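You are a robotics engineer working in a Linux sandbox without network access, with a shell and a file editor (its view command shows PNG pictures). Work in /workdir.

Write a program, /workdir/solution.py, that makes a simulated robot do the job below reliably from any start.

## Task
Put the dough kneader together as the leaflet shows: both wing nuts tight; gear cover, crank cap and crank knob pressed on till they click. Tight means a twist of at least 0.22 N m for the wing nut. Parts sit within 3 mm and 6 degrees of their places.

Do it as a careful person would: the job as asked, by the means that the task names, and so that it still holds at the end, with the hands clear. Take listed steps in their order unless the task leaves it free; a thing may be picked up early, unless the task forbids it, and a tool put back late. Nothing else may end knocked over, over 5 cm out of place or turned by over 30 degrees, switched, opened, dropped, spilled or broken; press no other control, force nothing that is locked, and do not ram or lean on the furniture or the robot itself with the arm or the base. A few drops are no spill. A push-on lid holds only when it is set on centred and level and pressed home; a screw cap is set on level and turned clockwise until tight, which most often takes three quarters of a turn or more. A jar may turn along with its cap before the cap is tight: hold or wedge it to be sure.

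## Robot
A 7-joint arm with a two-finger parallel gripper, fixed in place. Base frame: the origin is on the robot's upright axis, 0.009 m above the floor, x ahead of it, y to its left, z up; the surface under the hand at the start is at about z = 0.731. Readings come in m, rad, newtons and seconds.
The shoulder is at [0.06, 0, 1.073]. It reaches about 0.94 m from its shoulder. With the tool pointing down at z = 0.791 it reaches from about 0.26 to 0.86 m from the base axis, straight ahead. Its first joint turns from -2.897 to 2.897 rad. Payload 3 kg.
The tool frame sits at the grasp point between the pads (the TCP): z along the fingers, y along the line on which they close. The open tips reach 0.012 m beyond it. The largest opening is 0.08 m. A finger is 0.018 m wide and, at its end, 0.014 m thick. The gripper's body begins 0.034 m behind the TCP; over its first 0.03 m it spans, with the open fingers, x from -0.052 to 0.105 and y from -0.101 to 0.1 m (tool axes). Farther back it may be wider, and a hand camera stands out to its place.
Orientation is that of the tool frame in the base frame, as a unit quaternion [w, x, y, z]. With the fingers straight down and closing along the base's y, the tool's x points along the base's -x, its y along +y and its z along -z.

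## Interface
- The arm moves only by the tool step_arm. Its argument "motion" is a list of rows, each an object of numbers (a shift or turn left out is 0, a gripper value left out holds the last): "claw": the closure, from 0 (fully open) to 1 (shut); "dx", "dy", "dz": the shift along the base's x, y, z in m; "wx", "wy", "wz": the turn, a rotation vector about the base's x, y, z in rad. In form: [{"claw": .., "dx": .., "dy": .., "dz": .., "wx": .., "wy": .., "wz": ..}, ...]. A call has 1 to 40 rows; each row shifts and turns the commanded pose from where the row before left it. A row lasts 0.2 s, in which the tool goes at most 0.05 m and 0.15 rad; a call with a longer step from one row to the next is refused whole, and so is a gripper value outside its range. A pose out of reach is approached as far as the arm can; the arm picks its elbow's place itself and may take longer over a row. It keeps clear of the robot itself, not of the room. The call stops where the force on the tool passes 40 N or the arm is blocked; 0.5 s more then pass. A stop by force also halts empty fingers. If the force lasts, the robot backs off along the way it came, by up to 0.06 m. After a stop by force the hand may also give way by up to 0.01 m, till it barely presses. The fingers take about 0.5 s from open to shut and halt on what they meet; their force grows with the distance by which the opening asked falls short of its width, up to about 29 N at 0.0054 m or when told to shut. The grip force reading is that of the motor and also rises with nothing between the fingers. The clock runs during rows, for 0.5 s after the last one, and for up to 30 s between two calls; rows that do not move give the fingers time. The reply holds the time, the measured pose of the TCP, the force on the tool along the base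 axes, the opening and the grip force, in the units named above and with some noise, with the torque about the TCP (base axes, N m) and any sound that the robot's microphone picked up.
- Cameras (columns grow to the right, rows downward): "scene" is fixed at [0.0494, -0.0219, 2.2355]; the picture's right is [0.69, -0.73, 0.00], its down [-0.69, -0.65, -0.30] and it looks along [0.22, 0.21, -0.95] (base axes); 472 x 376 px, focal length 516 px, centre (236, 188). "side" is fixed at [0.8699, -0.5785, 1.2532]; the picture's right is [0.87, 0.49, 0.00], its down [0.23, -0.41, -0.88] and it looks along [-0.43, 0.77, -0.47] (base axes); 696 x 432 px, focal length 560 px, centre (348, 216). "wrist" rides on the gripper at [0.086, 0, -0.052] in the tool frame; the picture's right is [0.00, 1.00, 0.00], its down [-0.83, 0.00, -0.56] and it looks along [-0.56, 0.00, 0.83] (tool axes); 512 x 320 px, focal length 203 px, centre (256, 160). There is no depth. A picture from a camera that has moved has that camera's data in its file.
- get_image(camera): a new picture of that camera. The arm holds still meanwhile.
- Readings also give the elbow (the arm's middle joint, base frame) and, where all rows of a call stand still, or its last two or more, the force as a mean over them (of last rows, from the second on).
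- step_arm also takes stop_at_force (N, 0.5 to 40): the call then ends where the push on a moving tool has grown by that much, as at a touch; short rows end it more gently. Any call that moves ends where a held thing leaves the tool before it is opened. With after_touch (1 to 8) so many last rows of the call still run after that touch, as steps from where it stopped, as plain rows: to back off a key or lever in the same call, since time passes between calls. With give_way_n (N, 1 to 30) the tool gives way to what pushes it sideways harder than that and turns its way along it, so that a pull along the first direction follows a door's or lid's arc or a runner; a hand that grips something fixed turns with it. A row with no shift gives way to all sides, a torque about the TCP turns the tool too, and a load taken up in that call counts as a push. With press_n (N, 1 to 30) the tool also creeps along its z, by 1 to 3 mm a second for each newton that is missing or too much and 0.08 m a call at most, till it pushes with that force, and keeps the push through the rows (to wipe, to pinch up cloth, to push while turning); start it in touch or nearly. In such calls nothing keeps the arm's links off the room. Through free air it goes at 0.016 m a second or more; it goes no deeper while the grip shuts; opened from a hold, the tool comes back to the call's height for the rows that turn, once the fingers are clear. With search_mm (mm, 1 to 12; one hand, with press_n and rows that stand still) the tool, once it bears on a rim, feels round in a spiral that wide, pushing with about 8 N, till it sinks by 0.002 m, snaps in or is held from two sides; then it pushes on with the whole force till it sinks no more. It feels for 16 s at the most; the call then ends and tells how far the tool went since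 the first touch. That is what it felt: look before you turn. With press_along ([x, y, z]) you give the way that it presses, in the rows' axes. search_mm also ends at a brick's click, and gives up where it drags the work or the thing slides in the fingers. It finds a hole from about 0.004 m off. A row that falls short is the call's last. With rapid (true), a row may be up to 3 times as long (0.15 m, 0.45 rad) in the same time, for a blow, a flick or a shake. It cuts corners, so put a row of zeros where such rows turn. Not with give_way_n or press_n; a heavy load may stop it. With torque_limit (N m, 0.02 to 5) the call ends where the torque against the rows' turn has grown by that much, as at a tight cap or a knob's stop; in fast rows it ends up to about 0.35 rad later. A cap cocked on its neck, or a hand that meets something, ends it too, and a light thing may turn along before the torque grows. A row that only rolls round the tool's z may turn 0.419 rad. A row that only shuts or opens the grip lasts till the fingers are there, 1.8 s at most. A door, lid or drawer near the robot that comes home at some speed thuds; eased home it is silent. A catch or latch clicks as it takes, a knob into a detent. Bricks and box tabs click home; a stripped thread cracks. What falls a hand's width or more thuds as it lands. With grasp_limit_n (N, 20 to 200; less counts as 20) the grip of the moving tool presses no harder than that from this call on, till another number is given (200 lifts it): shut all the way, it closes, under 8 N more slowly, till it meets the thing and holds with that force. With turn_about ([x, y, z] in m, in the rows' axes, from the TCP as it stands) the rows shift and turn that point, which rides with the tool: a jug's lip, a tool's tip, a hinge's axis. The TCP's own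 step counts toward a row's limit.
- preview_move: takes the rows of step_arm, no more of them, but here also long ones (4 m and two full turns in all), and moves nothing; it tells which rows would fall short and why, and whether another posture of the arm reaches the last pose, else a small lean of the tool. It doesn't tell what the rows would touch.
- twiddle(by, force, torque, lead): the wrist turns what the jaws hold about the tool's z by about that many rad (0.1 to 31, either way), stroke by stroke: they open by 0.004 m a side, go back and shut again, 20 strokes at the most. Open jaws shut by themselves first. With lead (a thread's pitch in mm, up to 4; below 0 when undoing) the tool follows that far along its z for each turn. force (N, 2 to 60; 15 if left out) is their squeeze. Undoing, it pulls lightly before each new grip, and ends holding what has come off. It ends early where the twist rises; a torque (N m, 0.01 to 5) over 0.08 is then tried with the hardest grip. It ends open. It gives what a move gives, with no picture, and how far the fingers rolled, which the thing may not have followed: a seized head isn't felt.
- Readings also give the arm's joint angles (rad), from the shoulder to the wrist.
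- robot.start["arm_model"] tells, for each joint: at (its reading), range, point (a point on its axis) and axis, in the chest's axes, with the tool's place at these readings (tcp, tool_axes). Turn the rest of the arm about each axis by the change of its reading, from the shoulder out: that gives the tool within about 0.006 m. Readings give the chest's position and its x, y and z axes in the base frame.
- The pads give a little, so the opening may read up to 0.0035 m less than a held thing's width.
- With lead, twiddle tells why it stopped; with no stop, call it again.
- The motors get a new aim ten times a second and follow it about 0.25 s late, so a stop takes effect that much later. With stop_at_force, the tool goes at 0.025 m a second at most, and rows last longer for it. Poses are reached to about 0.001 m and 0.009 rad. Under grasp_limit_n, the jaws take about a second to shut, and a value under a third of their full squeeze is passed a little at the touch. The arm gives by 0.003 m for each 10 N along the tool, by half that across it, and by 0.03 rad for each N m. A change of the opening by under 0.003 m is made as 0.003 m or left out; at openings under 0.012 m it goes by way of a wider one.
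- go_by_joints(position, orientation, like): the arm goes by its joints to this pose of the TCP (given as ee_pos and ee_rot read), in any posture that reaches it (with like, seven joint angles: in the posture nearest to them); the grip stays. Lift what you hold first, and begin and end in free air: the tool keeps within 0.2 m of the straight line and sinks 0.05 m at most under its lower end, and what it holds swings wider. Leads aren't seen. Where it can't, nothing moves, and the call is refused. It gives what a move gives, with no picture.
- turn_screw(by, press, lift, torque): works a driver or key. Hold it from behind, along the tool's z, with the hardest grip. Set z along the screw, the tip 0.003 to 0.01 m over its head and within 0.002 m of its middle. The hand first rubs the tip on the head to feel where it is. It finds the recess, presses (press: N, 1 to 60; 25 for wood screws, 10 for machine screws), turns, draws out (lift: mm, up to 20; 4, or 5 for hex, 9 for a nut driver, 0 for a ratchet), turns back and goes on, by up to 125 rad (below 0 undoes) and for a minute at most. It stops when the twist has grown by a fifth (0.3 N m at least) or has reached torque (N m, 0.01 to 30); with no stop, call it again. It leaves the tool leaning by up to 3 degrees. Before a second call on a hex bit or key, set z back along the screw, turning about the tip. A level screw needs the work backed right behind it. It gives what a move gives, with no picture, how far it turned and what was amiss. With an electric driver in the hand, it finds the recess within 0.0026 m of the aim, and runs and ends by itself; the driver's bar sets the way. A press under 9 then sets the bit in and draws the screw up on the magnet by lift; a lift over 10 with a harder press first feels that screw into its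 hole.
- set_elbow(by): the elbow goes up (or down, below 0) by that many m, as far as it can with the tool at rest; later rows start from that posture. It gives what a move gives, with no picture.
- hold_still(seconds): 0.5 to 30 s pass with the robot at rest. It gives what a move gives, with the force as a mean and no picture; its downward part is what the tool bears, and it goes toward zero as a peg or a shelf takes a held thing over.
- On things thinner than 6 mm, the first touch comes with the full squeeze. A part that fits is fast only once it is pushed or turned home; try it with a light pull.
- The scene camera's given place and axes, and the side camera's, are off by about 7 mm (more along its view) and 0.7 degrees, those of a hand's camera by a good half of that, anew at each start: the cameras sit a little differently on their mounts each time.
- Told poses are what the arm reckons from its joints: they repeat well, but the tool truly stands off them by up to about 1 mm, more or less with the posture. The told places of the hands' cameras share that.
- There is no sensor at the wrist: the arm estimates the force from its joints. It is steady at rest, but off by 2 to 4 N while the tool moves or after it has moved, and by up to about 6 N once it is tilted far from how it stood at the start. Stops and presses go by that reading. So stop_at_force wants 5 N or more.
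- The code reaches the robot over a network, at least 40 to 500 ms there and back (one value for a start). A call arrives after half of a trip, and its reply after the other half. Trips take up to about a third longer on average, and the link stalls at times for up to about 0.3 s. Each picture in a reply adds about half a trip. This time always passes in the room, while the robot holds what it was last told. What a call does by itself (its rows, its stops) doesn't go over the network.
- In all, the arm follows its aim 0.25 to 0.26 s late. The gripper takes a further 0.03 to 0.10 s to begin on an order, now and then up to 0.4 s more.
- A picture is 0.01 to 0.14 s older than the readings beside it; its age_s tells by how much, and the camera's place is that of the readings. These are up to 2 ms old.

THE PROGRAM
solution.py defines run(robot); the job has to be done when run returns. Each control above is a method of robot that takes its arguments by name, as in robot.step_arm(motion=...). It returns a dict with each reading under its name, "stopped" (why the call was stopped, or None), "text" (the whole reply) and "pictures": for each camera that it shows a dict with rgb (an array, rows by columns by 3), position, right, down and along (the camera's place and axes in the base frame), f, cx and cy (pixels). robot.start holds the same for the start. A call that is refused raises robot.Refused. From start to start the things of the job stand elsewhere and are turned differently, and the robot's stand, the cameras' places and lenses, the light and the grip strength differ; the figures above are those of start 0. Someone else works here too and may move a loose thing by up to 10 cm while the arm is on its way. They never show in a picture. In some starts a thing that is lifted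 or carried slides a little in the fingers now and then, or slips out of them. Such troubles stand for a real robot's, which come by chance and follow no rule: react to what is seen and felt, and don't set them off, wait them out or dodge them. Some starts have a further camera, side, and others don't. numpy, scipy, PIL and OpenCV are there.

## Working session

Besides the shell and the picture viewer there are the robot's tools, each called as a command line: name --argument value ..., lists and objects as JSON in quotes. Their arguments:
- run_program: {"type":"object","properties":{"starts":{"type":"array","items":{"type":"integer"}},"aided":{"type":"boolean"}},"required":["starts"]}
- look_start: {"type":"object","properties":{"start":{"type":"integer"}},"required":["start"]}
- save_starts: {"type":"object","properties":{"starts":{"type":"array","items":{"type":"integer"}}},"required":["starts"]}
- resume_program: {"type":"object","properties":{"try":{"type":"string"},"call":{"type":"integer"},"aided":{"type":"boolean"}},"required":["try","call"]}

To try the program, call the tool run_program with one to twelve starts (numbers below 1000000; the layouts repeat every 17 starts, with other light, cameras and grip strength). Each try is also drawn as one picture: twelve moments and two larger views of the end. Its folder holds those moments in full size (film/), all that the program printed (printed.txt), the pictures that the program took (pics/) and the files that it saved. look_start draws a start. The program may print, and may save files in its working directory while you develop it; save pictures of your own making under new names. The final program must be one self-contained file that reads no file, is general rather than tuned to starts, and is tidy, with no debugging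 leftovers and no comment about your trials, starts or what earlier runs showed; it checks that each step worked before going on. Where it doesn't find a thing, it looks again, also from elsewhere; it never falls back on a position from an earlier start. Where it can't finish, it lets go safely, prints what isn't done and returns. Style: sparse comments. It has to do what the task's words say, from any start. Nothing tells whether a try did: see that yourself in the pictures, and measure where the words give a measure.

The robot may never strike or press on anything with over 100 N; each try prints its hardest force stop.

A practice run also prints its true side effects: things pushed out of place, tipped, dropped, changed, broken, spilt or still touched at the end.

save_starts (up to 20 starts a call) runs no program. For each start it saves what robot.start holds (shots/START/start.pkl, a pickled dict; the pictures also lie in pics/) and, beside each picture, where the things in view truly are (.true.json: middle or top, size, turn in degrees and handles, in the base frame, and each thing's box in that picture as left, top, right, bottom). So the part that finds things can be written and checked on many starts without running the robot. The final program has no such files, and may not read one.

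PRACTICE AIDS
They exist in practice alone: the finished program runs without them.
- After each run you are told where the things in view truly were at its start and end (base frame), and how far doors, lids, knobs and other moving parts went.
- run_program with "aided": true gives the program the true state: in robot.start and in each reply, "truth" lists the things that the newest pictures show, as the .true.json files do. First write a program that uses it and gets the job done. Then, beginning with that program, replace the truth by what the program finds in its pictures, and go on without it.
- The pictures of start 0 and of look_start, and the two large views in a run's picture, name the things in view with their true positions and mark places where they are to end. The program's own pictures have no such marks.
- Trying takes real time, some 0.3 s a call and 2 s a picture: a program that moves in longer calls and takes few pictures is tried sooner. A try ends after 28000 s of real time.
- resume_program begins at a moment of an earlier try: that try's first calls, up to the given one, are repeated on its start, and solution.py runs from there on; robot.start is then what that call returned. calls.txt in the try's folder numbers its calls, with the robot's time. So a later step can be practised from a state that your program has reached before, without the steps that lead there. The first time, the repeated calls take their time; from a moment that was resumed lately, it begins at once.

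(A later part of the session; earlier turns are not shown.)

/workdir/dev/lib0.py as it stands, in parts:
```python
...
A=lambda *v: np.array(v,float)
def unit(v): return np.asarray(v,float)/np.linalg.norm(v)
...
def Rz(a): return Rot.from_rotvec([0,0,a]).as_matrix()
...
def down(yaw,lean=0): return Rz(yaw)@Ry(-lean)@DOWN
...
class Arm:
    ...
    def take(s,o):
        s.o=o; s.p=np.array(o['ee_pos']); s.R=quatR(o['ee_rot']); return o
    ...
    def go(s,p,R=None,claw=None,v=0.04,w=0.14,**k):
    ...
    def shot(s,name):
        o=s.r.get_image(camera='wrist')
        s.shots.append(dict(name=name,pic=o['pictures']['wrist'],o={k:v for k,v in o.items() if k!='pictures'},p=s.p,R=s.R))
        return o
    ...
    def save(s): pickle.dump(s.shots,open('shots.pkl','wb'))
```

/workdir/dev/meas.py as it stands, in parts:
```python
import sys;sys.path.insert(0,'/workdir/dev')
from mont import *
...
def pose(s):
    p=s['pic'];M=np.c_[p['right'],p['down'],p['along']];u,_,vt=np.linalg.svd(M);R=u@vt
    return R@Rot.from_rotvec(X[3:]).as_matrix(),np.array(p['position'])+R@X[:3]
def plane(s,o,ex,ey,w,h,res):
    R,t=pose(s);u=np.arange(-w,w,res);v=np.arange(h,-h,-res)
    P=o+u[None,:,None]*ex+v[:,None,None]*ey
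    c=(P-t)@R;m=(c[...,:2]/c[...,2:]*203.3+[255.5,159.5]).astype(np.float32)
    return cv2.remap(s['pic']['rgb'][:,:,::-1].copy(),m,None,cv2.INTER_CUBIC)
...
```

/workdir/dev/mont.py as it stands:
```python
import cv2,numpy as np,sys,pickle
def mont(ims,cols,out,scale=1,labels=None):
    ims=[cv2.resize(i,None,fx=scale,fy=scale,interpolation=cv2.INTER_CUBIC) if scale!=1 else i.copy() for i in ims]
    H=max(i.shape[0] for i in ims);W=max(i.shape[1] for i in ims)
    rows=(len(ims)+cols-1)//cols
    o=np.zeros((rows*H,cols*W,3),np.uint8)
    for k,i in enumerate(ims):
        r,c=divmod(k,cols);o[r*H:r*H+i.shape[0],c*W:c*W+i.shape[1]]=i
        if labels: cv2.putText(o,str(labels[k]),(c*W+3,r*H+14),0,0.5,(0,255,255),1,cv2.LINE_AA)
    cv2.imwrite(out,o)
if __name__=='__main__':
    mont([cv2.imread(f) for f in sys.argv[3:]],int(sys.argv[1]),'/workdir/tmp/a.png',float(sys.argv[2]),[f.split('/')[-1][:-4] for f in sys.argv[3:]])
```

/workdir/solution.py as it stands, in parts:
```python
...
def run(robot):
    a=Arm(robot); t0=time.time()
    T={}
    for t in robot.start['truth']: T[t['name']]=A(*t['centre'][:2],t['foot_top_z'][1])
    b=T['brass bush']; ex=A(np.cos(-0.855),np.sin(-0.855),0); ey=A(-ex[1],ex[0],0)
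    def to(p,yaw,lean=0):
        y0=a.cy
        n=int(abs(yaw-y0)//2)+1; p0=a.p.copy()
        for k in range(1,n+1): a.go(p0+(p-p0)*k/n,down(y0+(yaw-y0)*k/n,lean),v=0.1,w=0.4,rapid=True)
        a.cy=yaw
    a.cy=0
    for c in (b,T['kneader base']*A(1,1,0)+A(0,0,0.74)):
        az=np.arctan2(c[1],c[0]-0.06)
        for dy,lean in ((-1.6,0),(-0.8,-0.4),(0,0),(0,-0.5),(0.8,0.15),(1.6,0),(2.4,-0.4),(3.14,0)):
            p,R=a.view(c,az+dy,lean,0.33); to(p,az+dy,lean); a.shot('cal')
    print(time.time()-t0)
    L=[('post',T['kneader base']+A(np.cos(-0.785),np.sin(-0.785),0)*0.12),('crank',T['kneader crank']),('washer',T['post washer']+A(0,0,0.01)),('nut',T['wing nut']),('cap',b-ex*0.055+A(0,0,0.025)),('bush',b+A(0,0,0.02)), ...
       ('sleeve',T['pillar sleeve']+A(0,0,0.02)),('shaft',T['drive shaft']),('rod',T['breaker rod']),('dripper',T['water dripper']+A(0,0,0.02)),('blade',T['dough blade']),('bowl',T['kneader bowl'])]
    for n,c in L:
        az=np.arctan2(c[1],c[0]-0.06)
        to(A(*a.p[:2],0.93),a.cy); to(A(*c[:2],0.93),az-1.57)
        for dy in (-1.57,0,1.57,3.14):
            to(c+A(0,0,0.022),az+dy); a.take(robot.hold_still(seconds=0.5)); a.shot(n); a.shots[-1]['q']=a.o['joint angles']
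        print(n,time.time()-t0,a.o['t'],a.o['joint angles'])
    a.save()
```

View /workdir/tmp/a.png

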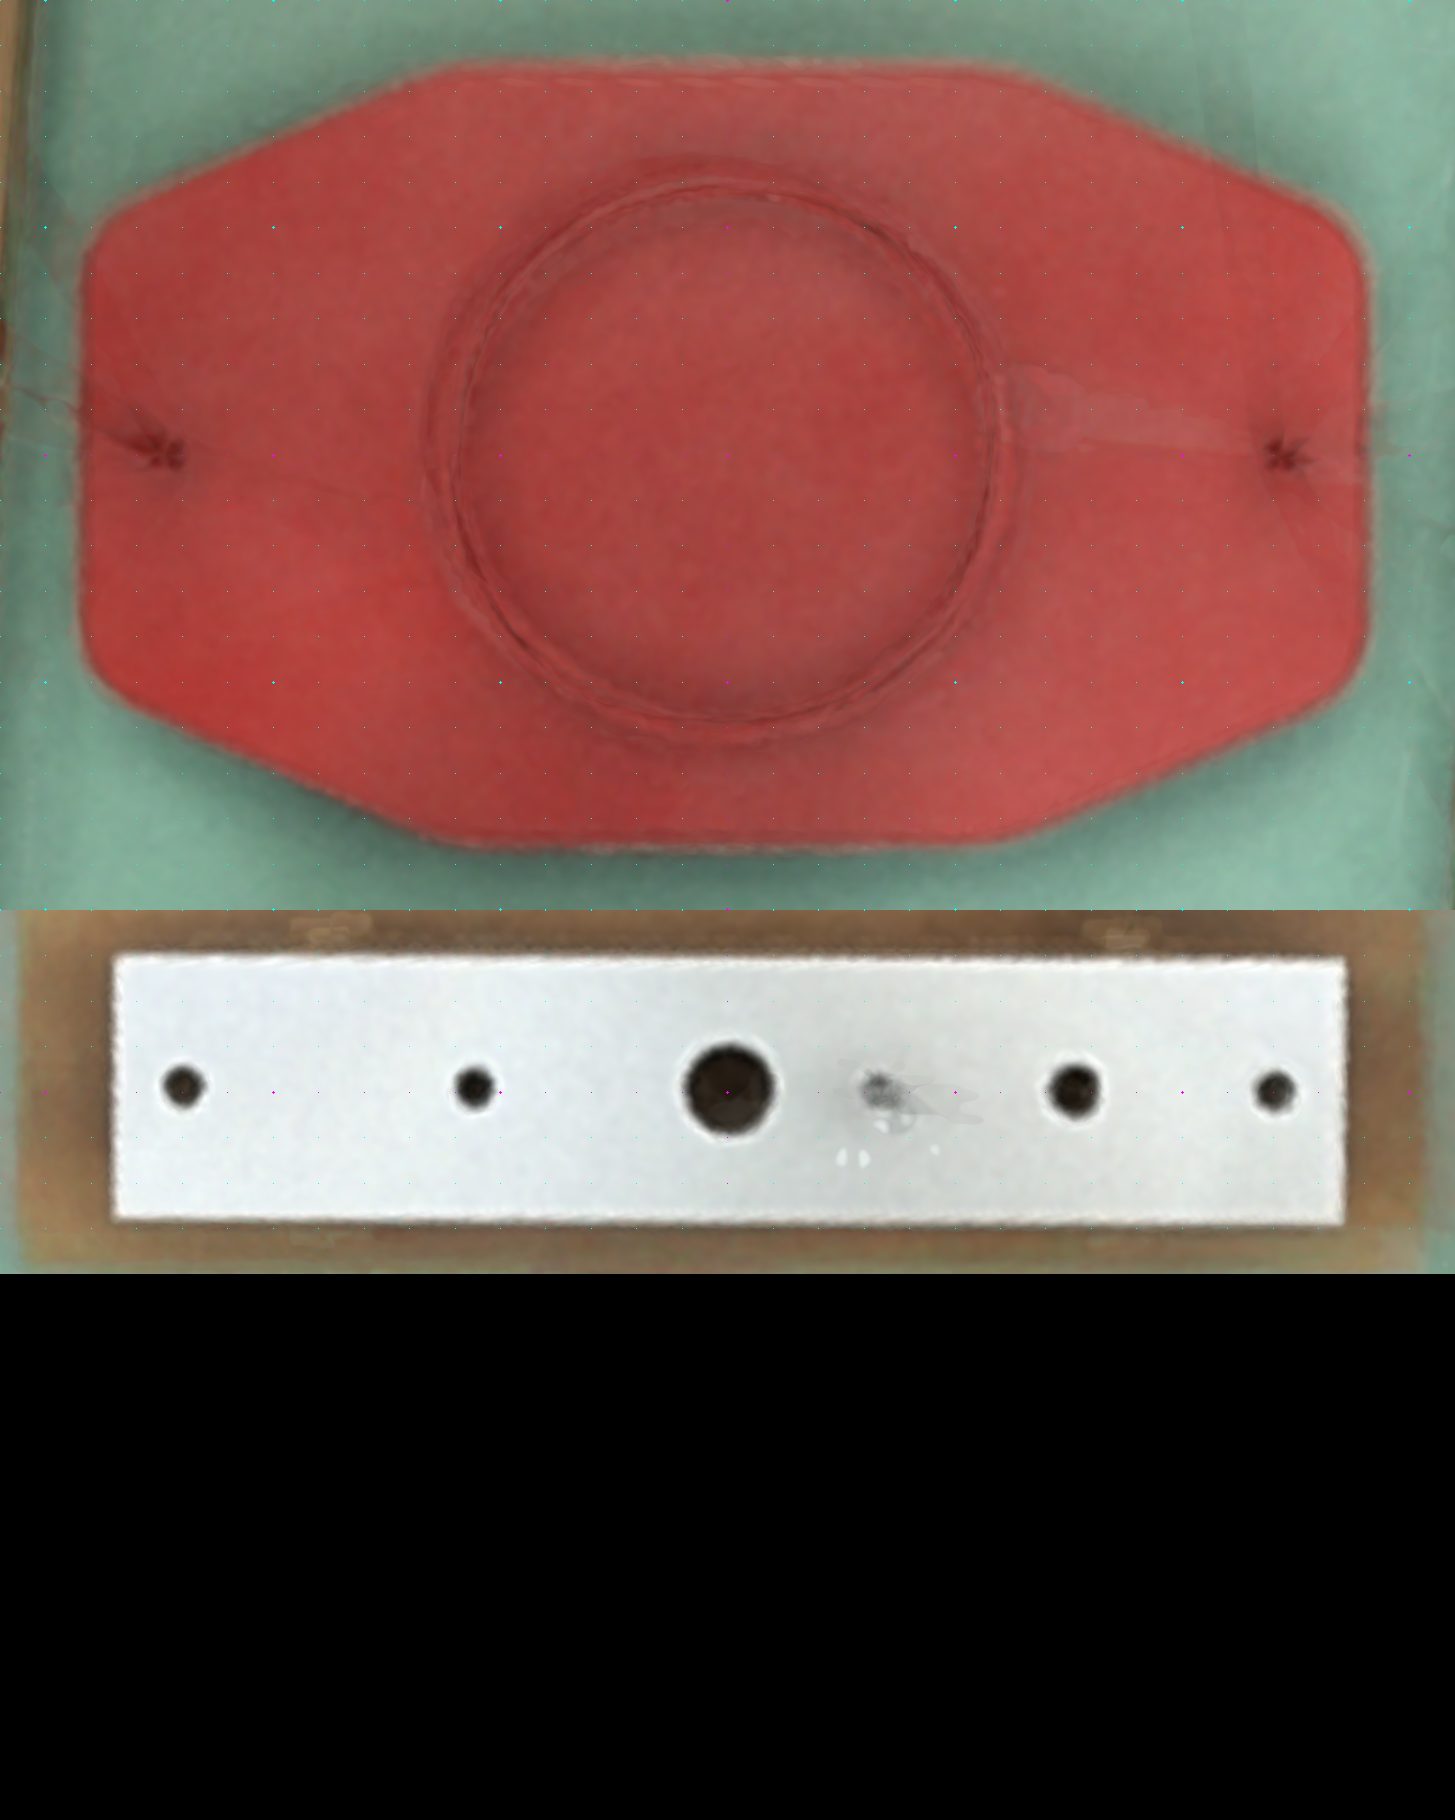

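```bash
cd /workdir && cat > tmp/m2.py <<'E'
import sys;sys.path.insert(0,'/workdir/dev')
from meas import *
def V(n,k): return [s for s in S if s['name']==n][k]
def side(s,c,w=.02,h=.04,res=.0001):
    d=c-pose(s)[1];d[2]=0;d=unit(d)
    im=plane(s,c,A(d[1],-d[0],0),A(0,0,1),w,h,res)
    im=(255*(im/255.)**0.75).astype(np.uint8)
    for k in range(-7,8):
        y=int((h-k*.005)/res);cv2.line(im,(190,y),(210,y),(255,255,0) if k else (255,0,255));cv2.putText(im,str(k*5),(0,y+4),0,.4,(0,255,255))
        for x in (50,100,150,250,300,350): cv2.circle(im,(x,y),1,(255,255,0))
    return im
I=[side(V('pinion',0),A(.587,.143,.769)),side(V('pinion',1),A(.587,.143,.769)),side(V('pinion',0),A(.5505,.1195,.759)),side(V('cap',0),A(.587,.077,.749)),
   side(V('post',1),A(.507,.203,.853)),side(V('rod',0),A(.16,.414,.80)),side(V('blade',0),A(.105,.458,.769)),side(V('bridge',2),A(.624,.035,.749))]
mont(I,4,'tmp/a.png')
E
python3 tmp/m2.py
```

```text
(no output)
```

View /workdir/tmp/a.png

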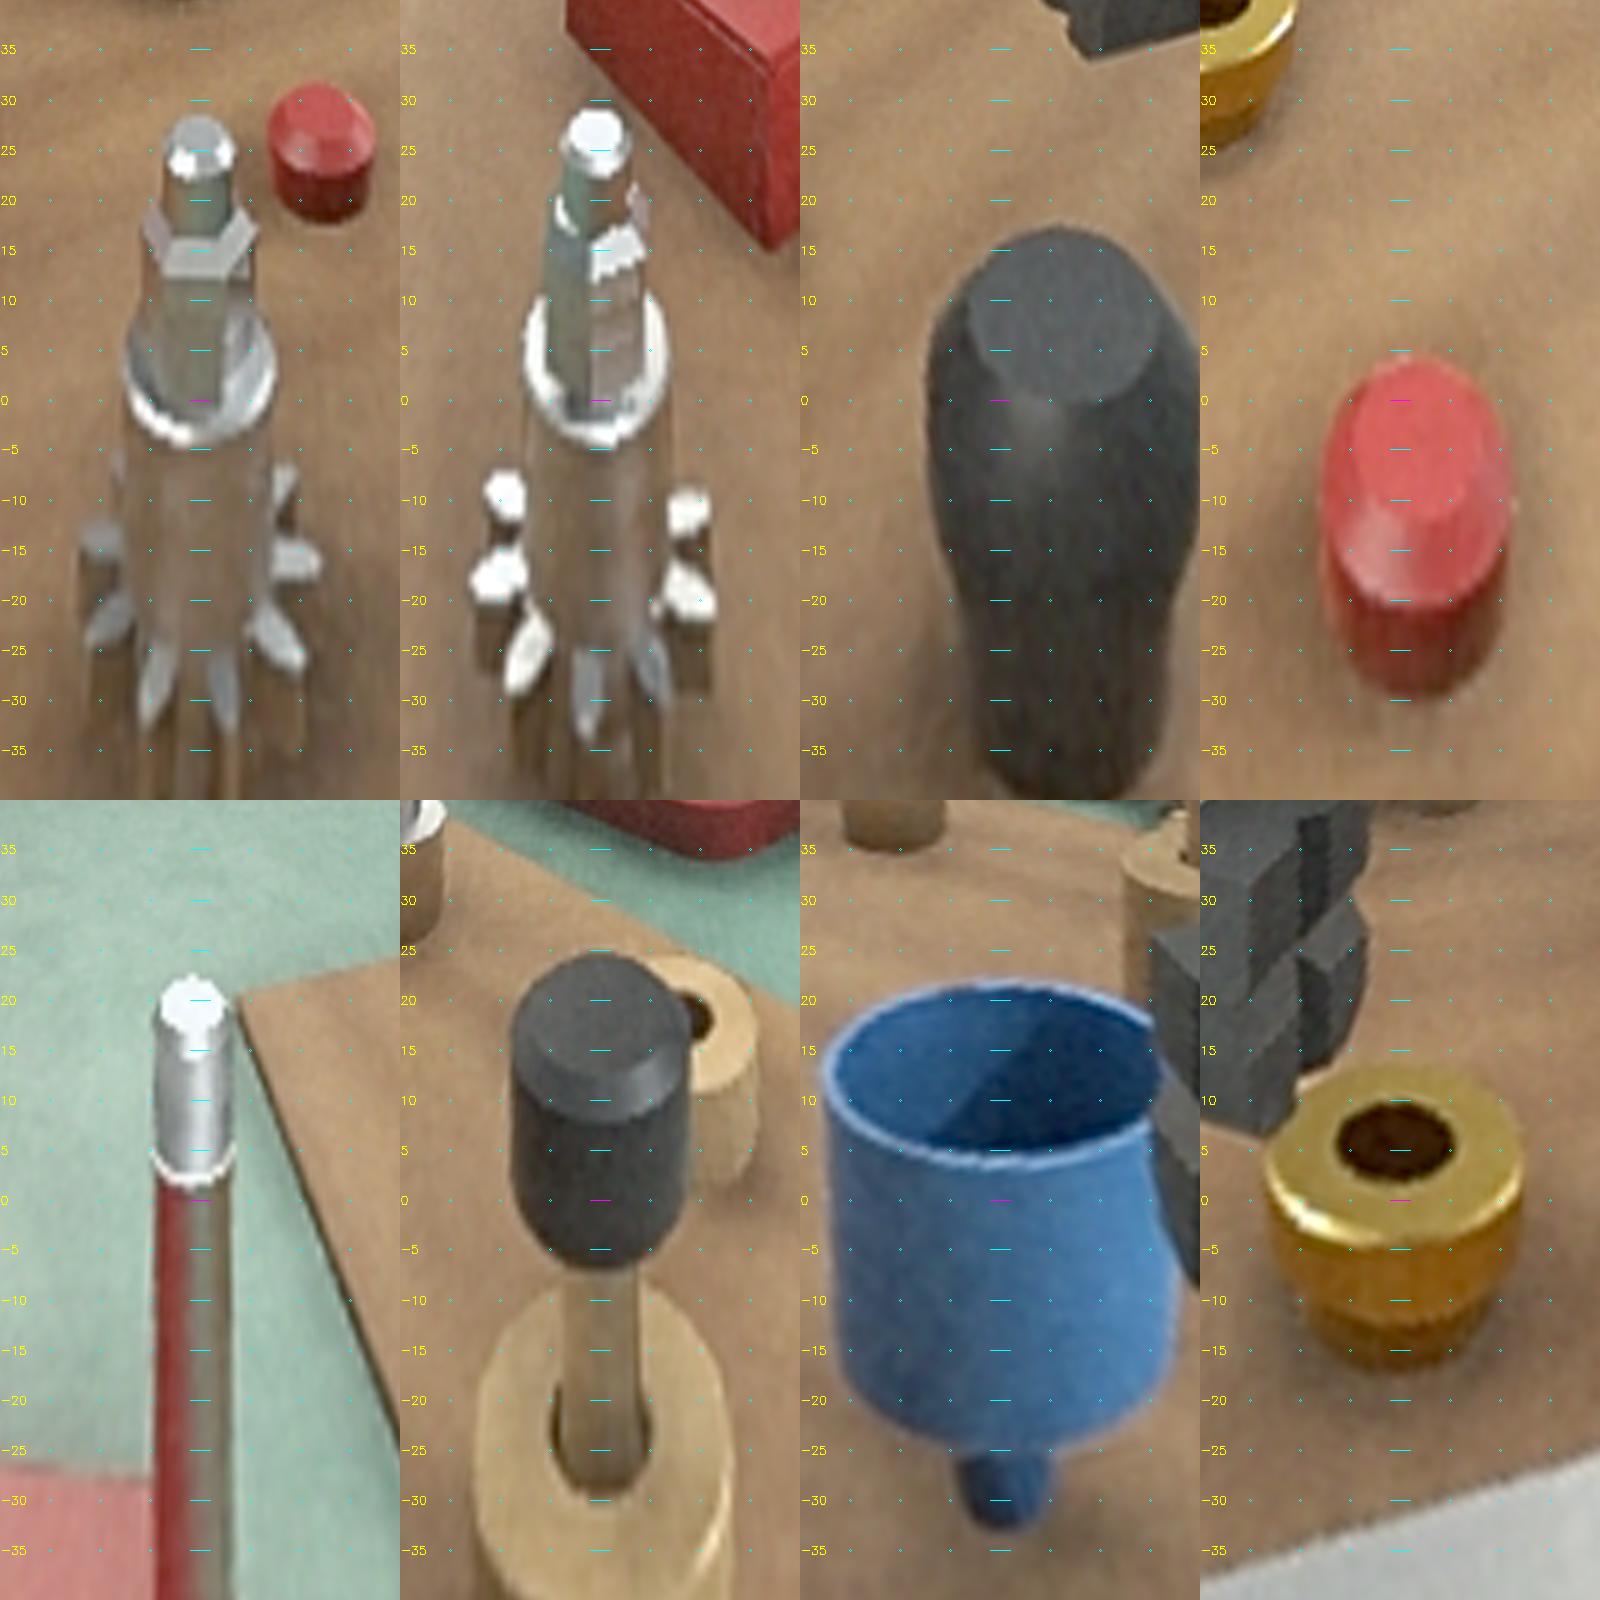

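```bash
cd /workdir && cat dev/lib0.py > solution.py; cat >> solution.py <<'E'
def run(robot):
    np.set_printoptions(precision=2,suppress=True,linewidth=200)
    a=Arm(robot); t0=time.time()
    P=A(0.45,0.2,1.0);R=down(0.4)
    def rep(n): print(n,'t',a.o['t'],round(time.time()-t0,1),(a.p-P)*1000,Rot.from_matrix(a.R@R.T).as_rotvec()*1000,a.o['ft_force'],a.o['ft_torque'])
    a.go(P,R);rep('go')
    for k in range(3): a.take(robot.step_arm(motion=[{'dx':0}]));rep('zero')
    for k in range(3):
        p=robot.get_image(camera='wrist')['pictures']['wrist'];print((p['position']-P)*1000,p['along']*1000,p['right']*1000,round(time.time()-t0,1))
    for k in range(3): a.go(P,R);rep('corr')
    for k in range(5): a.take(robot.step_arm(motion=[{'dx':0.0002}]));rep('+.2x')
    for k in range(5): a.take(robot.step_arm(motion=[{'dx':-0.0002}]));rep('-.2x')
    for k in range(4): a.take(robot.step_arm(motion=[{'dz':-0.005}]*2));rep('-10z')
    a.take(robot.step_arm(motion=[{'dz':0.04}]));rep('+40z')
    a.take(robot.hold_still(seconds=2));rep('hold')
    for k in (1,1,-1,-1):
        R=Rz(1.2*k)@R
        a.take(robot.step_arm(motion=[{'wz':0.4*k}]*3));rep('roll');print(a.o['joint angles'])
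    a.take(robot.hold_still(seconds=20));rep('hold')
    for k in (1,-1):
        P=P+A(0,-.3*k,0)
        a.take(robot.step_arm(motion=[{'dy':-0.05*k}]*6));rep('far');print(a.o['joint angles'])
        a.take(robot.hold_still(seconds=1));rep('hold')
    q=Rot.from_matrix(R).as_quat()[[3,0,1,2]]
    like=list(a.o['joint angles']);like[0]+=like[2];like[2]=0
    a.take(robot.go_by_joints(position=P.tolist(),orientation=q.tolist(),like=like));rep('joints');print(a.o['text'])
    for c in (0.25,0.5,0.75,0.9,1):
        a.take(robot.step_arm(motion=[{'claw':c}]));print(c,a.o['t'],a.o['grip_width'],a.o['grasp_force']);a.shot('claw')
    print(robot.preview_move(motion=[{'dx':0.6}]))
    a.save()
E
```

```text
(no output)
```

run_program --starts '[1]'

```text
start 1: the program ran to its end; ended at 73 s after 47 calls; force stops 0; side effects: none; picture: runs/005_start1/film.png
truly, at the start (base frame, m): kneader base middle [0.467, 0.201, 0.816], turned -58.0 degrees; kneader bowl middle [0.338, 0.583, 0.798], turned -82.0 degrees; drive shaft middle [0.357, 0.37, 0.818], turned -60.0 degrees; dough blade middle [0.14, 0.511, 0.775], turned 70.0 degrees; pillar sleeve middle [0.469, 0.435, 0.805], turned -60.0 degrees; pillar sleeve middle [0.413, 0.403, 0.805], turned -60.0 degrees; kneader bridge middle [0.661, -0.142, 0.779], turned 30.0 degrees; post washer middle [0.456, -0.047, 0.761], turned -60.0 degrees; post washer middle [0.483, -0.095, 0.761], turned -60.0 degrees; brass bush middle [0.617, -0.086, 0.761], turned -60.0 degrees; large gear middle [0.834, 0.057, 0.754], turned 147.0 degrees; steel pinion middle [0.655, -0.005, 0.781], turned 17.0 degrees; kneader crank middle [0.401, -0.002, 0.758], turned 66.0 degrees; breaker rod middle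 [0.229, 0.37, 0.793], turned -60.0 degrees; water dripper middle [0.297, 0.206, 0.767], turned -156.0 degrees; wing nut middle [0.368, 0.079, 0.754], turned 139.0 degrees
truly, at the end (base frame, m): kneader base middle [0.467, 0.201, 0.816], turned -58.0 degrees; kneader bowl middle [0.338, 0.583, 0.798], turned -82.0 degrees; drive shaft middle [0.357, 0.37, 0.818], turned -60.0 degrees; dough blade middle [0.14, 0.511, 0.775], turned 70.0 degrees; pillar sleeve middle [0.469, 0.435, 0.805], turned -60.0 degrees; pillar sleeve middle [0.413, 0.403, 0.805], turned -60.0 degrees; kneader bridge middle [0.661, -0.142, 0.779], turned 30.0 degrees; post washer middle [0.456, -0.047, 0.761], turned -60.0 degrees; post washer middle [0.483, -0.095, 0.761], turned -60.0 degrees; brass bush middle [0.617, -0.086, 0.761], turned -60.0 degrees; large gear middle [0.834, 0.057, 0.754], turned 147.0 degrees; steel pinion middle [0.655, -0.005, 0.781], turned 17.0 degrees; kneader crank middle [0.401, -0.002, 0.758], turned 66.0 degrees; breaker rod middle [0.229, 0.37, 0.793], turned -60.0 degrees; water dripper middle [0.297, 0.206, 0.767], turned -156.0 degrees; wing nut middle [0.368, 0.079, 0.754], turned 139.0 degrees
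7] [-1.0, -0.1, 0.5] [-0.06, -0.26, 0.29]
-10z t 22.5 14.5 [  0.7  -0.5 -20.2] [3.52 2.75 0.67] [-0.8, 0.8, 0.5] [-0.12, -0.05, 0.31]
-10z t 23.8 15.2 [ -0.1   0.2 -30.1] [3.52 2.75 0.67] [-0.2, 0.6, 1.3] [0.07, -0.3, 0.16]
-10z t 25.1 16.0 [  0.2  -0.3 -40.5] [3.13 4.71 0.67] [-0.5, 0.1, -0.4] [-0.04, -0.03, 0.2]
+40z t 26.1 16.6 [ 0.3 -0.1  0. ] [1.96 0.4  0.67] [-0.4, -0.4, 0.1] [-0.03, 0.0, -0.06]
hold t 28.9 18.1 [ 0.3 -0.2 -0.3] [-0.79  3.92  0.67] [-0.3, -0.4, 0.2] [0.01, 0.01, -0.07]
roll t 30.4 19.1 [ 0.2  0.  -0.3] [-4.26  1.35  4.74] [-0.8, 0.2, -0.9] [-0.04, 0.04, -0.05]
[0.377, -0.229, 0.098, 2.524, 0.026, 0.85, -1.152]
roll t 31.8 20.0 [ 0.   0.3 -0.4] [-2.31 -1.63 11.95] [0.2, 0.3, -1.1] [-0.02, -0.18, 0.05]
[0.506, -0.23, -0.03, 2.527, -0.014, 0.843, -2.325]
roll t 33.2 20.9 [ 0.6 -0.8 -0.5] [-4.3   4.18 -6.57] [-0.7, -0.6, -0.2] [-0.02, -0.08, 0.2]
[0.374, -0.229, 0.099, 2.522, 0.028, 0.852, -1.143]
roll t 34.7 21.8 [ 0.2 -0.7 -0.3] [ 1.56  2.36 -7.56] [-1.3, -0.5, -0.2] [-0.13, -0.26, 0.16]
[0.244, -0.236, 0.227, 2.524, 0.073, 0.85, 0.024]
hold t 55.5 32.7 [ 0.1 -0.5 -0.3] [1.56 2.36 0.67] [-1.5, -0.8, -0.5] [-0.17, -0.31, 0.12]
far t 57.7 34.1 [-0.7 -0.4 -0.2] [3.52 2.75 0.67] [-1.5, 1.1, 0.2] [-0.07, -0.05, 0.09]
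[-0.051, -0.349, -0.204, 2.632, -0.089, 0.857, -0.586]
hold t 59.5 35.1 [-0.4 -0.  -0.2] [1.56 2.36 0.67] [-1.4, 1.0, 0.1] [-0.06, -0.04, 0.09]
far t 61.6 36.3 [ 0.  -0.1  0. ] [1.17 4.32 0.67] [-0.7, -1.2, -0.3] [0.12, -0.29, 0.09]
[0.246, -0.236, 0.227, 2.524, 0.072, 0.852, 0.019]
hold t 63.5 37.6 [ 0.1 -0.5 -0.1] [1.56 2.36 0.67] [-0.6, -0.9, -0.3] [0.08, -0.28, 0.07]
joints t 64.8 38.4 [ 0.  -0.2  0.1] [1.56 2.36 0.67] [-2.2, -0.8, 0.4] [0.03, -0.18, 0.01]
t: 64.8
ee_pos: [0.45, 0.1998, 1.0001]
ee_rot: [-0.001, -0.199, 0.98, 0.001]
ft_force: [-2.2, -0.8, 0.4]
ft_torque: [0.03, -0.18, 0.01]
grip_width: 0.08
grasp_force: 0.1
joint angles: [0.428, -0.23, 0.045, 2.524, 0.017, 0.85, 0.059]
elbow: [0.0661, 0.0069, 1.399]
chest position: [-0.0001, 0.0002, 1.073]
chest axes: [[1.0, 0.0, 0.0], [0.0, 1.0, 0.0], [0.0, 0.0, 1.0]]
0.25 66.0 0.0602 0.1
0.5 67.7 0.04 0.1
0.75 69.3 0.0198 0.0
0.9 71.0 0.008 0.0
1 72.5 0.0 21.7
{'stopped': None, 'text': 'would fall short: row 1 (row 1: the arm is stretched; short by 0.221 m and 0.0 rad; no clear posture reaches the last pose from here)', 'would fall short': 'row 1 (row 1: the arm is stretched; short by 0.221 m and 0.0 rad; no clear posture reaches the last pose from here)', 'pictures': {}}
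```

```bash
cd /workdir; cat runs/005*/printed.txt
```

```text
go t 2.1 1.3 [-0.3  0.7 -0.1] [-1.56 -2.36  0.67] [-1.1, -1.4, -0.2] [0.16, -0.22, -0.05]
zero t 3.1 2.0 [-0.4  0.3  0. ] [-1.56 -2.36  0.67] [-1.1, -1.3, -0.2] [0.15, -0.21, -0.08]
zero t 4.1 2.6 [-0.4  0.3  0. ] [-1.56 -2.36  0.67] [-1.2, -1.2, -0.2] [0.13, -0.23, -0.08]
zero t 5.2 3.2 [-0.4  0.3  0. ] [-1.56 -2.36  0.67] [-1.1, -1.2, -0.2] [0.14, -0.21, -0.08]
[-80.9 -31.9  53.6] [ 521.8  217.8 -824.9] [-391.7  920.1   -4.8] 3.8
[-80.9 -31.9  53.6] [ 521.8  217.8 -824.9] [-391.7  920.1   -4.8] 4.3
[-80.9 -31.9  53.6] [ 521.8  217.8 -824.9] [-391.8  920.1   -4.8] 4.8
corr t 7.6 5.5 [ 0.4 -0.4  0. ] [3.52 2.75 0.67] [-1.2, -1.3, -0.1] [0.0, -0.17, 0.16]
corr t 8.7 6.1 [-0.6  0.2  0.3] [-1.17 -4.32  0.67] [-0.8, -0.4, 0.4] [0.0, -0.09, 0.16]
corr t 9.7 6.7 [ 0.4 -0.5 -0.8] [ 3.13  4.72 -1.29] [-1.1, -0.9, 0.2] [-0.02, -0.03, 0.27]
+.2x t 10.7 7.3 [ 0.4 -0.5 -0.7] [3.52 2.75 0.67] [-0.9, -1.0, 0.2] [-0.01, 0.0, 0.27]
+.2x t 11.7 8.1 [ 0.4 -0.5 -0.7] [3.52 2.75 0.67] [-0.9, -0.9, 0.2] [-0.02, -0.02, 0.28]
+.2x t 12.7 8.6 [ 0.4 -0.5 -0.7] [3.52 2.75 0.67] [-0.8, -0.8, 0.0] [-0.04, 0.01, 0.27]
+.2x t 13.8 9.3 [ 1.2  0.2 -0.7] [3.52 2.75 0.67] [-1.0, -1.1, -0.2] [0.11, -0.04, 0.2]
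+.2x t 14.8 9.8 [ 1.2  0.2 -0.6] [3.52 2.75 0.67] [-1.0, -1.1, -0.3] [0.12, -0.04, 0.21]
-.2x t 15.9 10.4 [ 1.2  0.2 -0.7] [3.52 2.75 0.67] [-1.1, -1.1, -0.4] [0.1, -0.04, 0.2]
-.2x t 16.9 11.1 [ 1.2  0.2 -0.6] [3.52 2.75 0.67] [-1.0, -1.0, -0.3] [0.1, -0.04, 0.22]
-.2x t 18.0 11.7 [ 1.2  0.2 -0.6] [3.52 2.75 0.67] [-1.1, -1.1, -0.4] [0.12, -0.04, 0.21]
-.2x t 19.0 12.3 [ 0.3 -0.5 -0.9] [3.52 2.75 0.67] [-1.0, -1.3, 0.0] [0.15, -0.02, 0.24]
-.2x t 20.0 12.9 [ 0.3 -0.5 -0.9] [3.52 2.75 0.67] [-1.3, -1.4, 0.1] [0.16, -0.05, 0.26]
-10z t 21.2 13.7 [  0.4  -0.6 -10.2] [3.52 2.75 0.67] [-1.0, -0.1, 0.5] [-0.06, -0.26, 0.29]
-10z t 22.5 14.5 [  0.7  -0.5 -20.2] [3.52 2.75 0.67] [-0.8, 0.8, 0.5] [-0.12, -0.05, 0.31]
-10z t 23.8 15.2 [ -0.1   0.2 -30.1] [3.52 2.75 0.67] [-0.2, 0.6, 1.3] [0.07, -0.3, 0.16]
-10z t 25.1 16.0 [  0.2  -0.3 -40.5] [3.13 4.71 0.67] [-0.5, 0.1, -0.4] [-0.04, -0.03, 0.2]
+40z t 26.1 16.6 [ 0.3 -0.1  0. ] [1.96 0.4  0.67] [-0.4, -0.4, 0.1] [-0.03, 0.0, -0.06]
hold t 28.9 18.1 [ 0.3 -0.2 -0.3] [-0.79  3.92  0.67] [-0.3, -0.4, 0.2] [0.01, 0.01, -0.07]
roll t 30.4 19.1 [ 0.2  0.  -0.3] [-4.26  1.35  4.74] [-0.8, 0.2, -0.9] [-0.04, 0.04, -0.05]
[0.377, -0.229, 0.098, 2.524, 0.026, 0.85, -1.152]
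roll t 31.8 20.0 [ 0.   0.3 -0.4] [-2.31 -1.63 11.95] [0.2, 0.3, -1.1] [-0.02, -0.18, 0.05]
[0.506, -0.23, -0.03, 2.527, -0.014, 0.843, -2.325]
roll t 33.2 20.9 [ 0.6 -0.8 -0.5] [-4.3   4.18 -6.57] [-0.7, -0.6, -0.2] [-0.02, -0.08, 0.2]
[0.374, -0.229, 0.099, 2.522, 0.028, 0.852, -1.143]
roll t 34.7 21.8 [ 0.2 -0.7 -0.3] [ 1.56  2.36 -7.56] [-1.3, -0.5, -0.2] [-0.13, -0.26, 0.16]
[0.244, -0.236, 0.227, 2.524, 0.073, 0.85, 0.024]
hold t 55.5 32.7 [ 0.1 -0.5 -0.3] [1.56 2.36 0.67] [-1.5, -0.8, -0.5] [-0.17, -0.31, 0.12]
far t 57.7 34.1 [-0.7 -0.4 -0.2] [3.52 2.75 0.67] [-1.5, 1.1, 0.2] [-0.07, -0.05, 0.09]
[-0.051, -0.349, -0.204, 2.632, -0.089, 0.857, -0.586]
hold t 59.5 35.1 [-0.4 -0.  -0.2] [1.56 2.36 0.67] [-1.4, 1.0, 0.1] [-0.06, -0.04, 0.09]
far t 61.6 36.3 [ 0.  -0.1  0. ] [1.17 4.32 0.67] [-0.7, -1.2, -0.3] [0.12, -0.29, 0.09]
[0.246, -0.236, 0.227, 2.524, 0.072, 0.852, 0.019]
hold t 63.5 37.6 [ 0.1 -0.5 -0.1] [1.56 2.36 0.67] [-0.6, -0.9, -0.3] [0.08, -0.28, 0.07]
joints t 64.8 38.4 [ 0.  -0.2  0.1] [1.56 2.36 0.67] [-2.2, -0.8, 0.4] [0.03, -0.18, 0.01]
t: 64.8
ee_pos: [0.45, 0.1998, 1.0001]
ee_rot: [-0.001, -0.199, 0.98, 0.001]
ft_force: [-2.2, -0.8, 0.4]
ft_torque: [0.03, -0.18, 0.01]
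grip_width: 0.08
grasp_force: 0.1
joint angles: [0.428, -0.23, 0.045, 2.524, 0.017, 0.85, 0.059]
elbow: [0.0661, 0.0069, 1.399]
chest position: [-0.0001, 0.0002, 1.073]
chest axes: [[1.0, 0.0, 0.0], [0.0, 1.0, 0.0], [0.0, 0.0, 1.0]]
0.25 66.0 0.0602 0.1
0.5 67.7 0.04 0.1
0.75 69.3 0.0198 0.0
0.9 71.0 0.008 0.0
1 72.5 0.0 21.7
{'stopped': None, 'text': 'would fall short: row 1 (row 1: the arm is stretched; short by 0.221 m and 0.0 rad; no clear posture reaches the last pose from here)', 'would fall short': 'row 1 (row 1: the arm is stretched; short by 0.221 m and 0.0 rad; no clear posture reaches the last pose from here)', 'pictures': {}}
```

```bash
cd /workdir && mkdir -p src && cat > src/a_base.py <<'E'
"""Assembles the dough kneader, steering by the hand camera and by touch."""
import cv2
import numpy as np
from scipy.ndimage import maximum_filter
from scipy.spatial.transform import Rotation

MM = 0.001
TURN = 2 * np.pi
UP = np.array([0.0, 0.0, 1.0])


# ---------------------------------------------------------------- poses

def vec(*values):
    return np.array(values, float)


def norm(v):
    return np.linalg.norm(v, axis=-1)


def unit(v):
    return v / np.maximum(norm(v), 1e-12)[..., None]


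def wrap(angle, period=TURN):
    return (angle + period / 2) % period - period / 2


def heading(angle):
    return vec(np.cos(angle), np.sin(angle), 0)


def pose(place=(0, 0, 0), turn=(0, 0, 0)):
    T = np.eye(4)
    T[:3, :3] = Rotation.from_rotvec(turn).as_matrix()
    T[:3, 3] = place
    return T


def shift(x=0.0, y=0.0, z=0.0):
    return pose((x, y, z))


def spin(angle):
    return pose(turn=(0, 0, angle))


def inv(T):
    return np.linalg.inv(T)


def apply(T, points):
    return points @ T[:3, :3].T + T[:3, 3]


def turn_of(T):
    return Rotation.from_matrix(T[:3, :3]).as_rotvec()


def tilt_of(T):
    """The shortest turn that takes the vertical to the frame's z."""
    axis = np.cross(UP, T[:3, 2])
    return unit(axis) * np.arctan2(norm(axis), T[2, 2])


def yaw_of(T):
    level = pose(turn=-tilt_of(T)) @ T
    return np.arctan2(level[1, 0], level[0, 0])


def standing(place, yaw=0.0, tilt=(0, 0, 0)):
    return pose(place, tilt) @ spin(yaw)


# A "hand" frame is the tool frame turned over: z up the fingers, x away from the camera.
FLIP = pose(turn=(0, np.pi, 0))
SHOULDER = vec(0.06, 0, 1.073)
MOUNT = np.array([[0, 0.82685, 0.56243, -0.0864],
                  [1, 0, 0, 0.0017],
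                  [0, 0.56243, -0.82685, 0.0537],
                  [0, 0, 0, 1]])


def bearing(place):
    return np.arctan2(place[1] - SHOULDER[1], place[0] - SHOULDER[0])


def radius(place):
    return norm(place[:2] - SHOULDER[:2])


def leaning(place, yaw, lean):
    """A hand whose fingers point ahead by the angle lean."""
    return standing(place, yaw) @ pose(turn=(0, -lean, 0))


def viewing(target, yaw, lean, distance):
    return leaning(target, yaw, lean) @ pose(-MOUNT[:3, 3] - MOUNT[:3, 2] * distance)


E
cat > tmp/arm0.py <<'E'
import pickle,time
class Arm:
    def __init__(s,robot):
        s.robot=robot;s.read(robot.start);s.aim=s.hand.copy();s.shots=[]
    def read(s,o):
        s.o=o;w,x,y,z=o['ee_rot'];s.hand=pose(o['ee_pos'],Rotation.from_quat([x,y,z,w]).as_rotvec())@FLIP
    def co(s,T):
        p=T[:3,3];b=bearing(p);return np.r_[radius(p),b,p[2],b+0.785+wrap(yaw_of(T)-b-0.785),tilt_of(T)]
    def move(s,T,v=0.08,w=0.33):
        a,b=s.co(s.aim),s.co(T);d=b-a
        n=int(np.ceil(max(norm(d[:3]*[1,max(a[0],b[0]),1])/v,norm(d[3:])/w,1)))
        rows=[]
        for k in list(range(1,n+1))+[n]:
            c=a+d*k/n;N=standing(SHOULDER*[1,1,0]+c[0]*heading(c[1])+UP*c[2],c[3],c[4:])
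            rows.append(dict(zip(('dx','dy','dz','wx','wy','wz'),map(float,np.r_[N[:3,3]-s.aim[:3,3],turn_of(N@inv(s.aim))]))));s.aim=N
        s.read(s.robot.step_arm(motion=rows,rapid=True))
        e=inv(s.aim)@s.hand
        if s.o['stopped'] or norm(e[:3,3])>.002: print('STOP',s.o['stopped'],e[:3,3],s.o['joint angles']);s.aim=s.hand.copy()
    def shot(s,name):
        o=s.robot.get_image(camera='wrist')
        s.shots.append(dict(name=name,pic=o['pictures']['wrist'],truth=o.get('truth'),hand=s.hand,q=s.o['joint angles'],width=s.o['grip_width']))
    def save(s): pickle.dump(s.shots,open('shots.pkl','wb'))
E
cat src/a_base.py tmp/arm0.py > solution.py; cat >> solution.py <<'E'
def run(robot):
    a=Arm(robot);t0=time.time()
    T={t['name']:standing(vec(*t['centre'][:2],t['foot_top_z'][0]),np.radians(t['yaw'])) for t in robot.start['truth']}
    B=T['kneader base']
    for x,y in ((0,.1),(-.2,.12),(-.42,.1),(-.48,-.1),(-.3,-.16),(-.12,-.16),(.06,-.16),(.24,-.16),(.45,-.15),(.52,.04),(.32,0),(.16,.02),(.22,.27),(.42,.25)):
        p=apply(B,vec(x,y,0));r=radius(p);out=r-np.clip(r-0.05,0.27,0.64)
        a.move(viewing(p,bearing(p),np.arctan2(out,0.3)-0.597,np.hypot(out,0.3)));a.shot('survey')
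    p=apply(T['kneader bridge'],vec(0,0,.008))
    for yaw,lean,d in ((-1.57,0,.22),(-1.57,-.3,.15),(0,0,.14),(0,-.45,.17),(0,.25,.22),(1.57,0,.14),(1.57,-.4,.2),(3.0,0,.22),(3.0,-.5,.15)):
        a.move(viewing(p,bearing(p)+yaw,lean,d));a.shot('cal')
    a.save();print(t0,time.time()-t0)
E
```

```text
(no output)
```

run_program --starts '[0,2,6,13]' --aided true

```text
start 0: the program ran to its end; ended at 36 s after 46 calls; force stops 0; side effects: none; picture: runs/006_start0/film.png
truly, at the start (base frame, m): kneader base middle [0.422, 0.288, 0.802], turned -45.0 degrees; kneader bowl middle [0.219, 0.653, 0.784], turned 132.0 degrees; drive shaft middle [0.285, 0.436, 0.804], turned -49.0 degrees; dough blade middle [0.028, 0.505, 0.764], turned 132.0 degrees; pillar sleeve middle [0.384, 0.521, 0.791], turned -49.0 degrees; pillar sleeve middle [0.335, 0.479, 0.791], turned -49.0 degrees; kneader bridge middle [0.677, -0.012, 0.765], turned 41.0 degrees; post washer middle [0.458, 0.044, 0.747], turned -49.0 degrees; post washer middle [0.494, 0.002, 0.747], turned -49.0 degrees; brass bush middle [0.624, 0.035, 0.747], turned -49.0 degrees; large gear middle [0.84, 0.206, 0.74], turned -123.0 degrees; steel pinion middle [0.587, 0.143, 0.767], turned -78.0 degrees; kneader crank middle [0.355, 0.117, 0.744], turned 136.0 degrees; breaker rod middle [0.16, 0.414, 0.779], turned -49.0 degrees; water dripper middle [0.105, 0.458, 0.761], turned 4.0 degrees; wing nut middle [0.498, -0.075, 0.742], turned 22.0 degrees
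truly, at the end (base frame, m): kneader base middle [0.422, 0.288, 0.802], turned -45.0 degrees; kneader bowl middle [0.219, 0.653, 0.784], turned 132.0 degrees; drive shaft middle [0.285, 0.436, 0.804], turned -49.0 degrees; dough blade middle [0.028, 0.505, 0.764], turned 132.0 degrees; pillar sleeve middle [0.384, 0.521, 0.791], turned -49.0 degrees; pillar sleeve middle [0.335, 0.479, 0.791], turned -49.0 degrees; kneader bridge middle [0.677, -0.012, 0.765], turned 41.0 degrees; post washer middle [0.458, 0.044, 0.747], turned -49.0 degrees; post washer middle [0.494, 0.002, 0.747], turned -49.0 degrees; brass bush middle [0.624, 0.035, 0.747], turned -49.0 degrees; large gear middle [0.84, 0.206, 0.74], turned -123.0 degrees; steel pinion middle [0.587, 0.143, 0.767], turned -78.0 degrees; kneader crank middle [0.355, 0.117, 0.744], turned 136.0 degrees; breaker rod middle [0.16, 0.414, 0.779], turned -49.0 degrees; water dripper middle [0.105, 0.458, 0.761], turned 4.0 degrees; wing nut middle [0.498, -0.075, 0.742], turned 22.0 degrees
1799013459.5429153 31.61292266845703

start 2: the program ran to its end; ended at 37 s after 46 calls; force stops 0; side effects: none; picture: runs/006_start2/film.png
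truly, at the start (base frame, m): kneader base middle [0.403, 0.407, 0.817], turned -40.0 degrees; kneader bowl middle [0.128, 0.721, 0.799], turned 144.0 degrees; drive shaft middle [0.241, 0.529, 0.819], turned -39.0 degrees; dough blade middle [-0.003, 0.589, 0.779], turned 158.0 degrees; pillar sleeve middle [0.323, 0.63, 0.806], turned -39.0 degrees; pillar sleeve middle [0.282, 0.579, 0.806], turned -39.0 degrees; kneader bridge middle [0.705, 0.157, 0.78], turned 51.0 degrees; post washer middle [0.48, 0.173, 0.763], turned -39.0 degrees; post washer middle [0.522, 0.138, 0.763], turned -39.0 degrees; brass bush middle [0.645, 0.193, 0.762], turned -39.0 degrees; large gear middle [0.726, 0.301, 0.763], turned -39.0 degrees; steel pinion middle [0.804, 0.372, 0.774], turned -171.0 degrees; kneader crank middle [0.417, 0.206, 0.759], turned 46.0 degrees; breaker rod middle [0.121, 0.485, 0.794], turned -39.0 degrees; water dripper middle [0.099, 0.421, 0.768], turned 68.0 degrees; wing nut middle [0.24, 0.375, 0.755], turned -35.0 degrees
truly, at the end (base frame, m): kneader base middle [0.403, 0.407, 0.817], turned -40.0 degrees; kneader bowl middle [0.128, 0.721, 0.799], turned 144.0 degrees; drive shaft middle [0.241, 0.529, 0.819], turned -39.0 degrees; dough blade middle [-0.003, 0.589, 0.779], turned 158.0 degrees; pillar sleeve middle [0.323, 0.63, 0.806], turned -39.0 degrees; pillar sleeve middle [0.282, 0.579, 0.806], turned -39.0 degrees; kneader bridge middle [0.705, 0.157, 0.78], turned 51.0 degrees; post washer middle [0.48, 0.173, 0.763], turned -39.0 degrees; post washer middle [0.522, 0.138, 0.763], turned -39.0 degrees; brass bush middle [0.645, 0.193, 0.762], turned -39.0 degrees; large gear middle [0.726, 0.301, 0.763], turned -39.0 degrees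; steel pinion middle [0.804, 0.372, 0.774], turned -171.0 degrees; kneader crank middle [0.417, 0.206, 0.759], turned 46.0 degrees; breaker rod middle [0.121, 0.485, 0.794], turned -39.0 degrees; water dripper middle [0.099, 0.421, 0.768], turned 68.0 degrees; wing nut middle [0.24, 0.375, 0.755], turned -35.0 degrees
1799013459.9191573 31.511564016342163

start 6: the program ran to its end; ended at 64 s after 46 calls; force stops 0; side effects: none; picture: runs/006_start6/film.png
truly, at the start (base frame, m): kneader base middle [0.523, 0.383, 0.811], turned -55.0 degrees; kneader bowl middle [0.381, 0.764, 0.793], turned -132.0 degrees; drive shaft middle [0.42, 0.547, 0.813], turned -56.0 degrees; dough blade middle [0.188, 0.694, 0.769], turned 59.0 degrees; pillar sleeve middle [0.529, 0.619, 0.8], turned -56.0 degrees; pillar sleeve middle [0.474, 0.583, 0.8], turned -56.0 degrees; kneader bridge middle [0.754, 0.054, 0.774], turned 34.0 degrees; post washer middle [0.543, 0.137, 0.756], turned -56.0 degrees; post washer middle [0.574, 0.091, 0.756], turned -56.0 degrees; brass bush middle [0.707, 0.107, 0.756], turned -56.0 degrees; large gear middle [0.904, 0.219, 0.749], turned 140.0 degrees; steel pinion middle [0.758, 0.147, 0.776], turned -56.0 degrees; kneader crank middle [0.448, 0.233, 0.753], turned 163.0 degrees; breaker rod middle [0.293, 0.541, 0.788], turned -56.0 degrees; water dripper middle [0.38, 0.352, 0.762], turned 151.0 degrees; wing nut middle [0.813, -0.046, 0.749], turned 173.0 degrees
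truly, at the end (base frame, m): kneader base middle [0.523, 0.383, 0.811], turned -55.0 degrees; kneader bowl middle [0.381, 0.764, 0.793], turned -132.0 degrees; drive shaft middle [0.42, 0.547, 0.813], turned -56.0 degrees; dough blade middle [0.188, 0.694, 0.769], turned 59.0 degrees; pillar sleeve middle [0.529, 0.619, 0.8], turned -56.0 degrees; pillar sleeve middle [0.474, 0.583, 0.8], turned -56.0 degrees; kneader bridge middle [0.754, 0.054, 0.774], turned 34.0 degrees; post washer middle [0.543, 0.137, 0.756], turned -56.0 degrees; post washer middle [0.574, 0.091, 0.756], turned -56.0 degrees; brass bush middle [0.707, 0.107, 0.756], turned -56.0 degrees; large gear middle [0.904, 0.219, 0.749], turned 140.0 degrees; steel pinion middle [0.758, 0.147, 0.776], turned -56.0 degrees; kneader crank middle [0.448, 0.233, 0.753], turned 163.0 degrees; breaker rod middle [0.293, 0.541, 0.788], turned -56.0 degrees; water dripper middle [0.38, 0.352, 0.762], turned 151.0 degrees; wing nut middle [0.813, -0.046, 0.749], turned 173.0 degrees
STOP None [-0.00248842 -0.00047757 -0.00422751] [0.12, 1.318, -0.166, 0.469, 0.15, 1.752, -0.03]
1799013460.1719794 46.18527150154114

start 13: the program ran to its end; ended at 59 s after 46 calls; force stops 0; side effects: none; picture: runs/006_start13/film.png
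truly, at the start (base frame, m): kneader base middle [0.418, 0.505, 0.805], turned -34.0 degrees; kneader bowl middle [0.116, 0.786, 0.786], turned 43.0 degrees; drive shaft middle [0.239, 0.606, 0.806], turned -34.0 degrees; dough blade middle [0.192, 0.46, 0.761], turned -10.0 degrees; pillar sleeve middle [0.311, 0.714, 0.794], turned -34.0 degrees; pillar sleeve middle [0.275, 0.66, 0.794], turned -34.0 degrees; kneader bridge middle [0.738, 0.281, 0.768], turned 56.0 degrees; post washer middle [0.512, 0.275, 0.75], turned -34.0 degrees; post washer middle [0.557, 0.245, 0.75], turned -34.0 degrees; brass bush middle [0.674, 0.312, 0.749], turned -34.0 degrees; large gear middle [0.729, 0.402, 0.75], turned -116.0 degrees; steel pinion middle [0.769, 0.536, 0.762], turned 71.0 degrees; kneader crank middle [0.635, 0.249, 0.755], turned -124.0 degrees; breaker rod middle [0.124, 0.55, 0.782], turned -34.0 degrees; water dripper middle [0.424, 0.338, 0.755], turned 71.0 degrees; wing nut middle [0.286, 0.436, 0.742], turned 84.0 degrees
truly, at the end (base frame, m): kneader base middle [0.418, 0.505, 0.805], turned -34.0 degrees; kneader bowl middle [0.116, 0.786, 0.786], turned 43.0 degrees; drive shaft middle [0.239, 0.606, 0.806], turned -34.0 degrees; dough blade middle [0.192, 0.46, 0.761], turned -10.0 degrees; pillar sleeve middle [0.311, 0.714, 0.794], turned -34.0 degrees; pillar sleeve middle [0.275, 0.66, 0.794], turned -34.0 degrees; kneader bridge middle [0.738, 0.281, 0.768], turned 56.0 degrees; post washer middle [0.512, 0.275, 0.75], turned -34.0 degrees; post washer middle [0.557, 0.245, 0.75], turned -34.0 degrees; brass bush middle [0.674, 0.312, 0.749], turned -34.0 degrees; large gear middle [0.729, 0.402, 0.75], turned -116.0 degrees; steel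 pinion middle [0.769, 0.536, 0.762], turned 71.0 degrees; kneader crank middle [0.635, 0.249, 0.755], turned -124.0 degrees; breaker rod middle [0.124, 0.55, 0.782], turned -34.0 degrees; water dripper middle [0.424, 0.338, 0.755], turned 71.0 degrees; wing nut middle [0.286, 0.436, 0.742], turned 84.0 degrees
STOP None [-5.92738052e-03 -7.25259306e-05 -1.26631253e-02] [0.375, 1.262, 0.04, 0.607, -0.035, 1.517, 0.005]
1799013460.0349522 44.47255873680115
```

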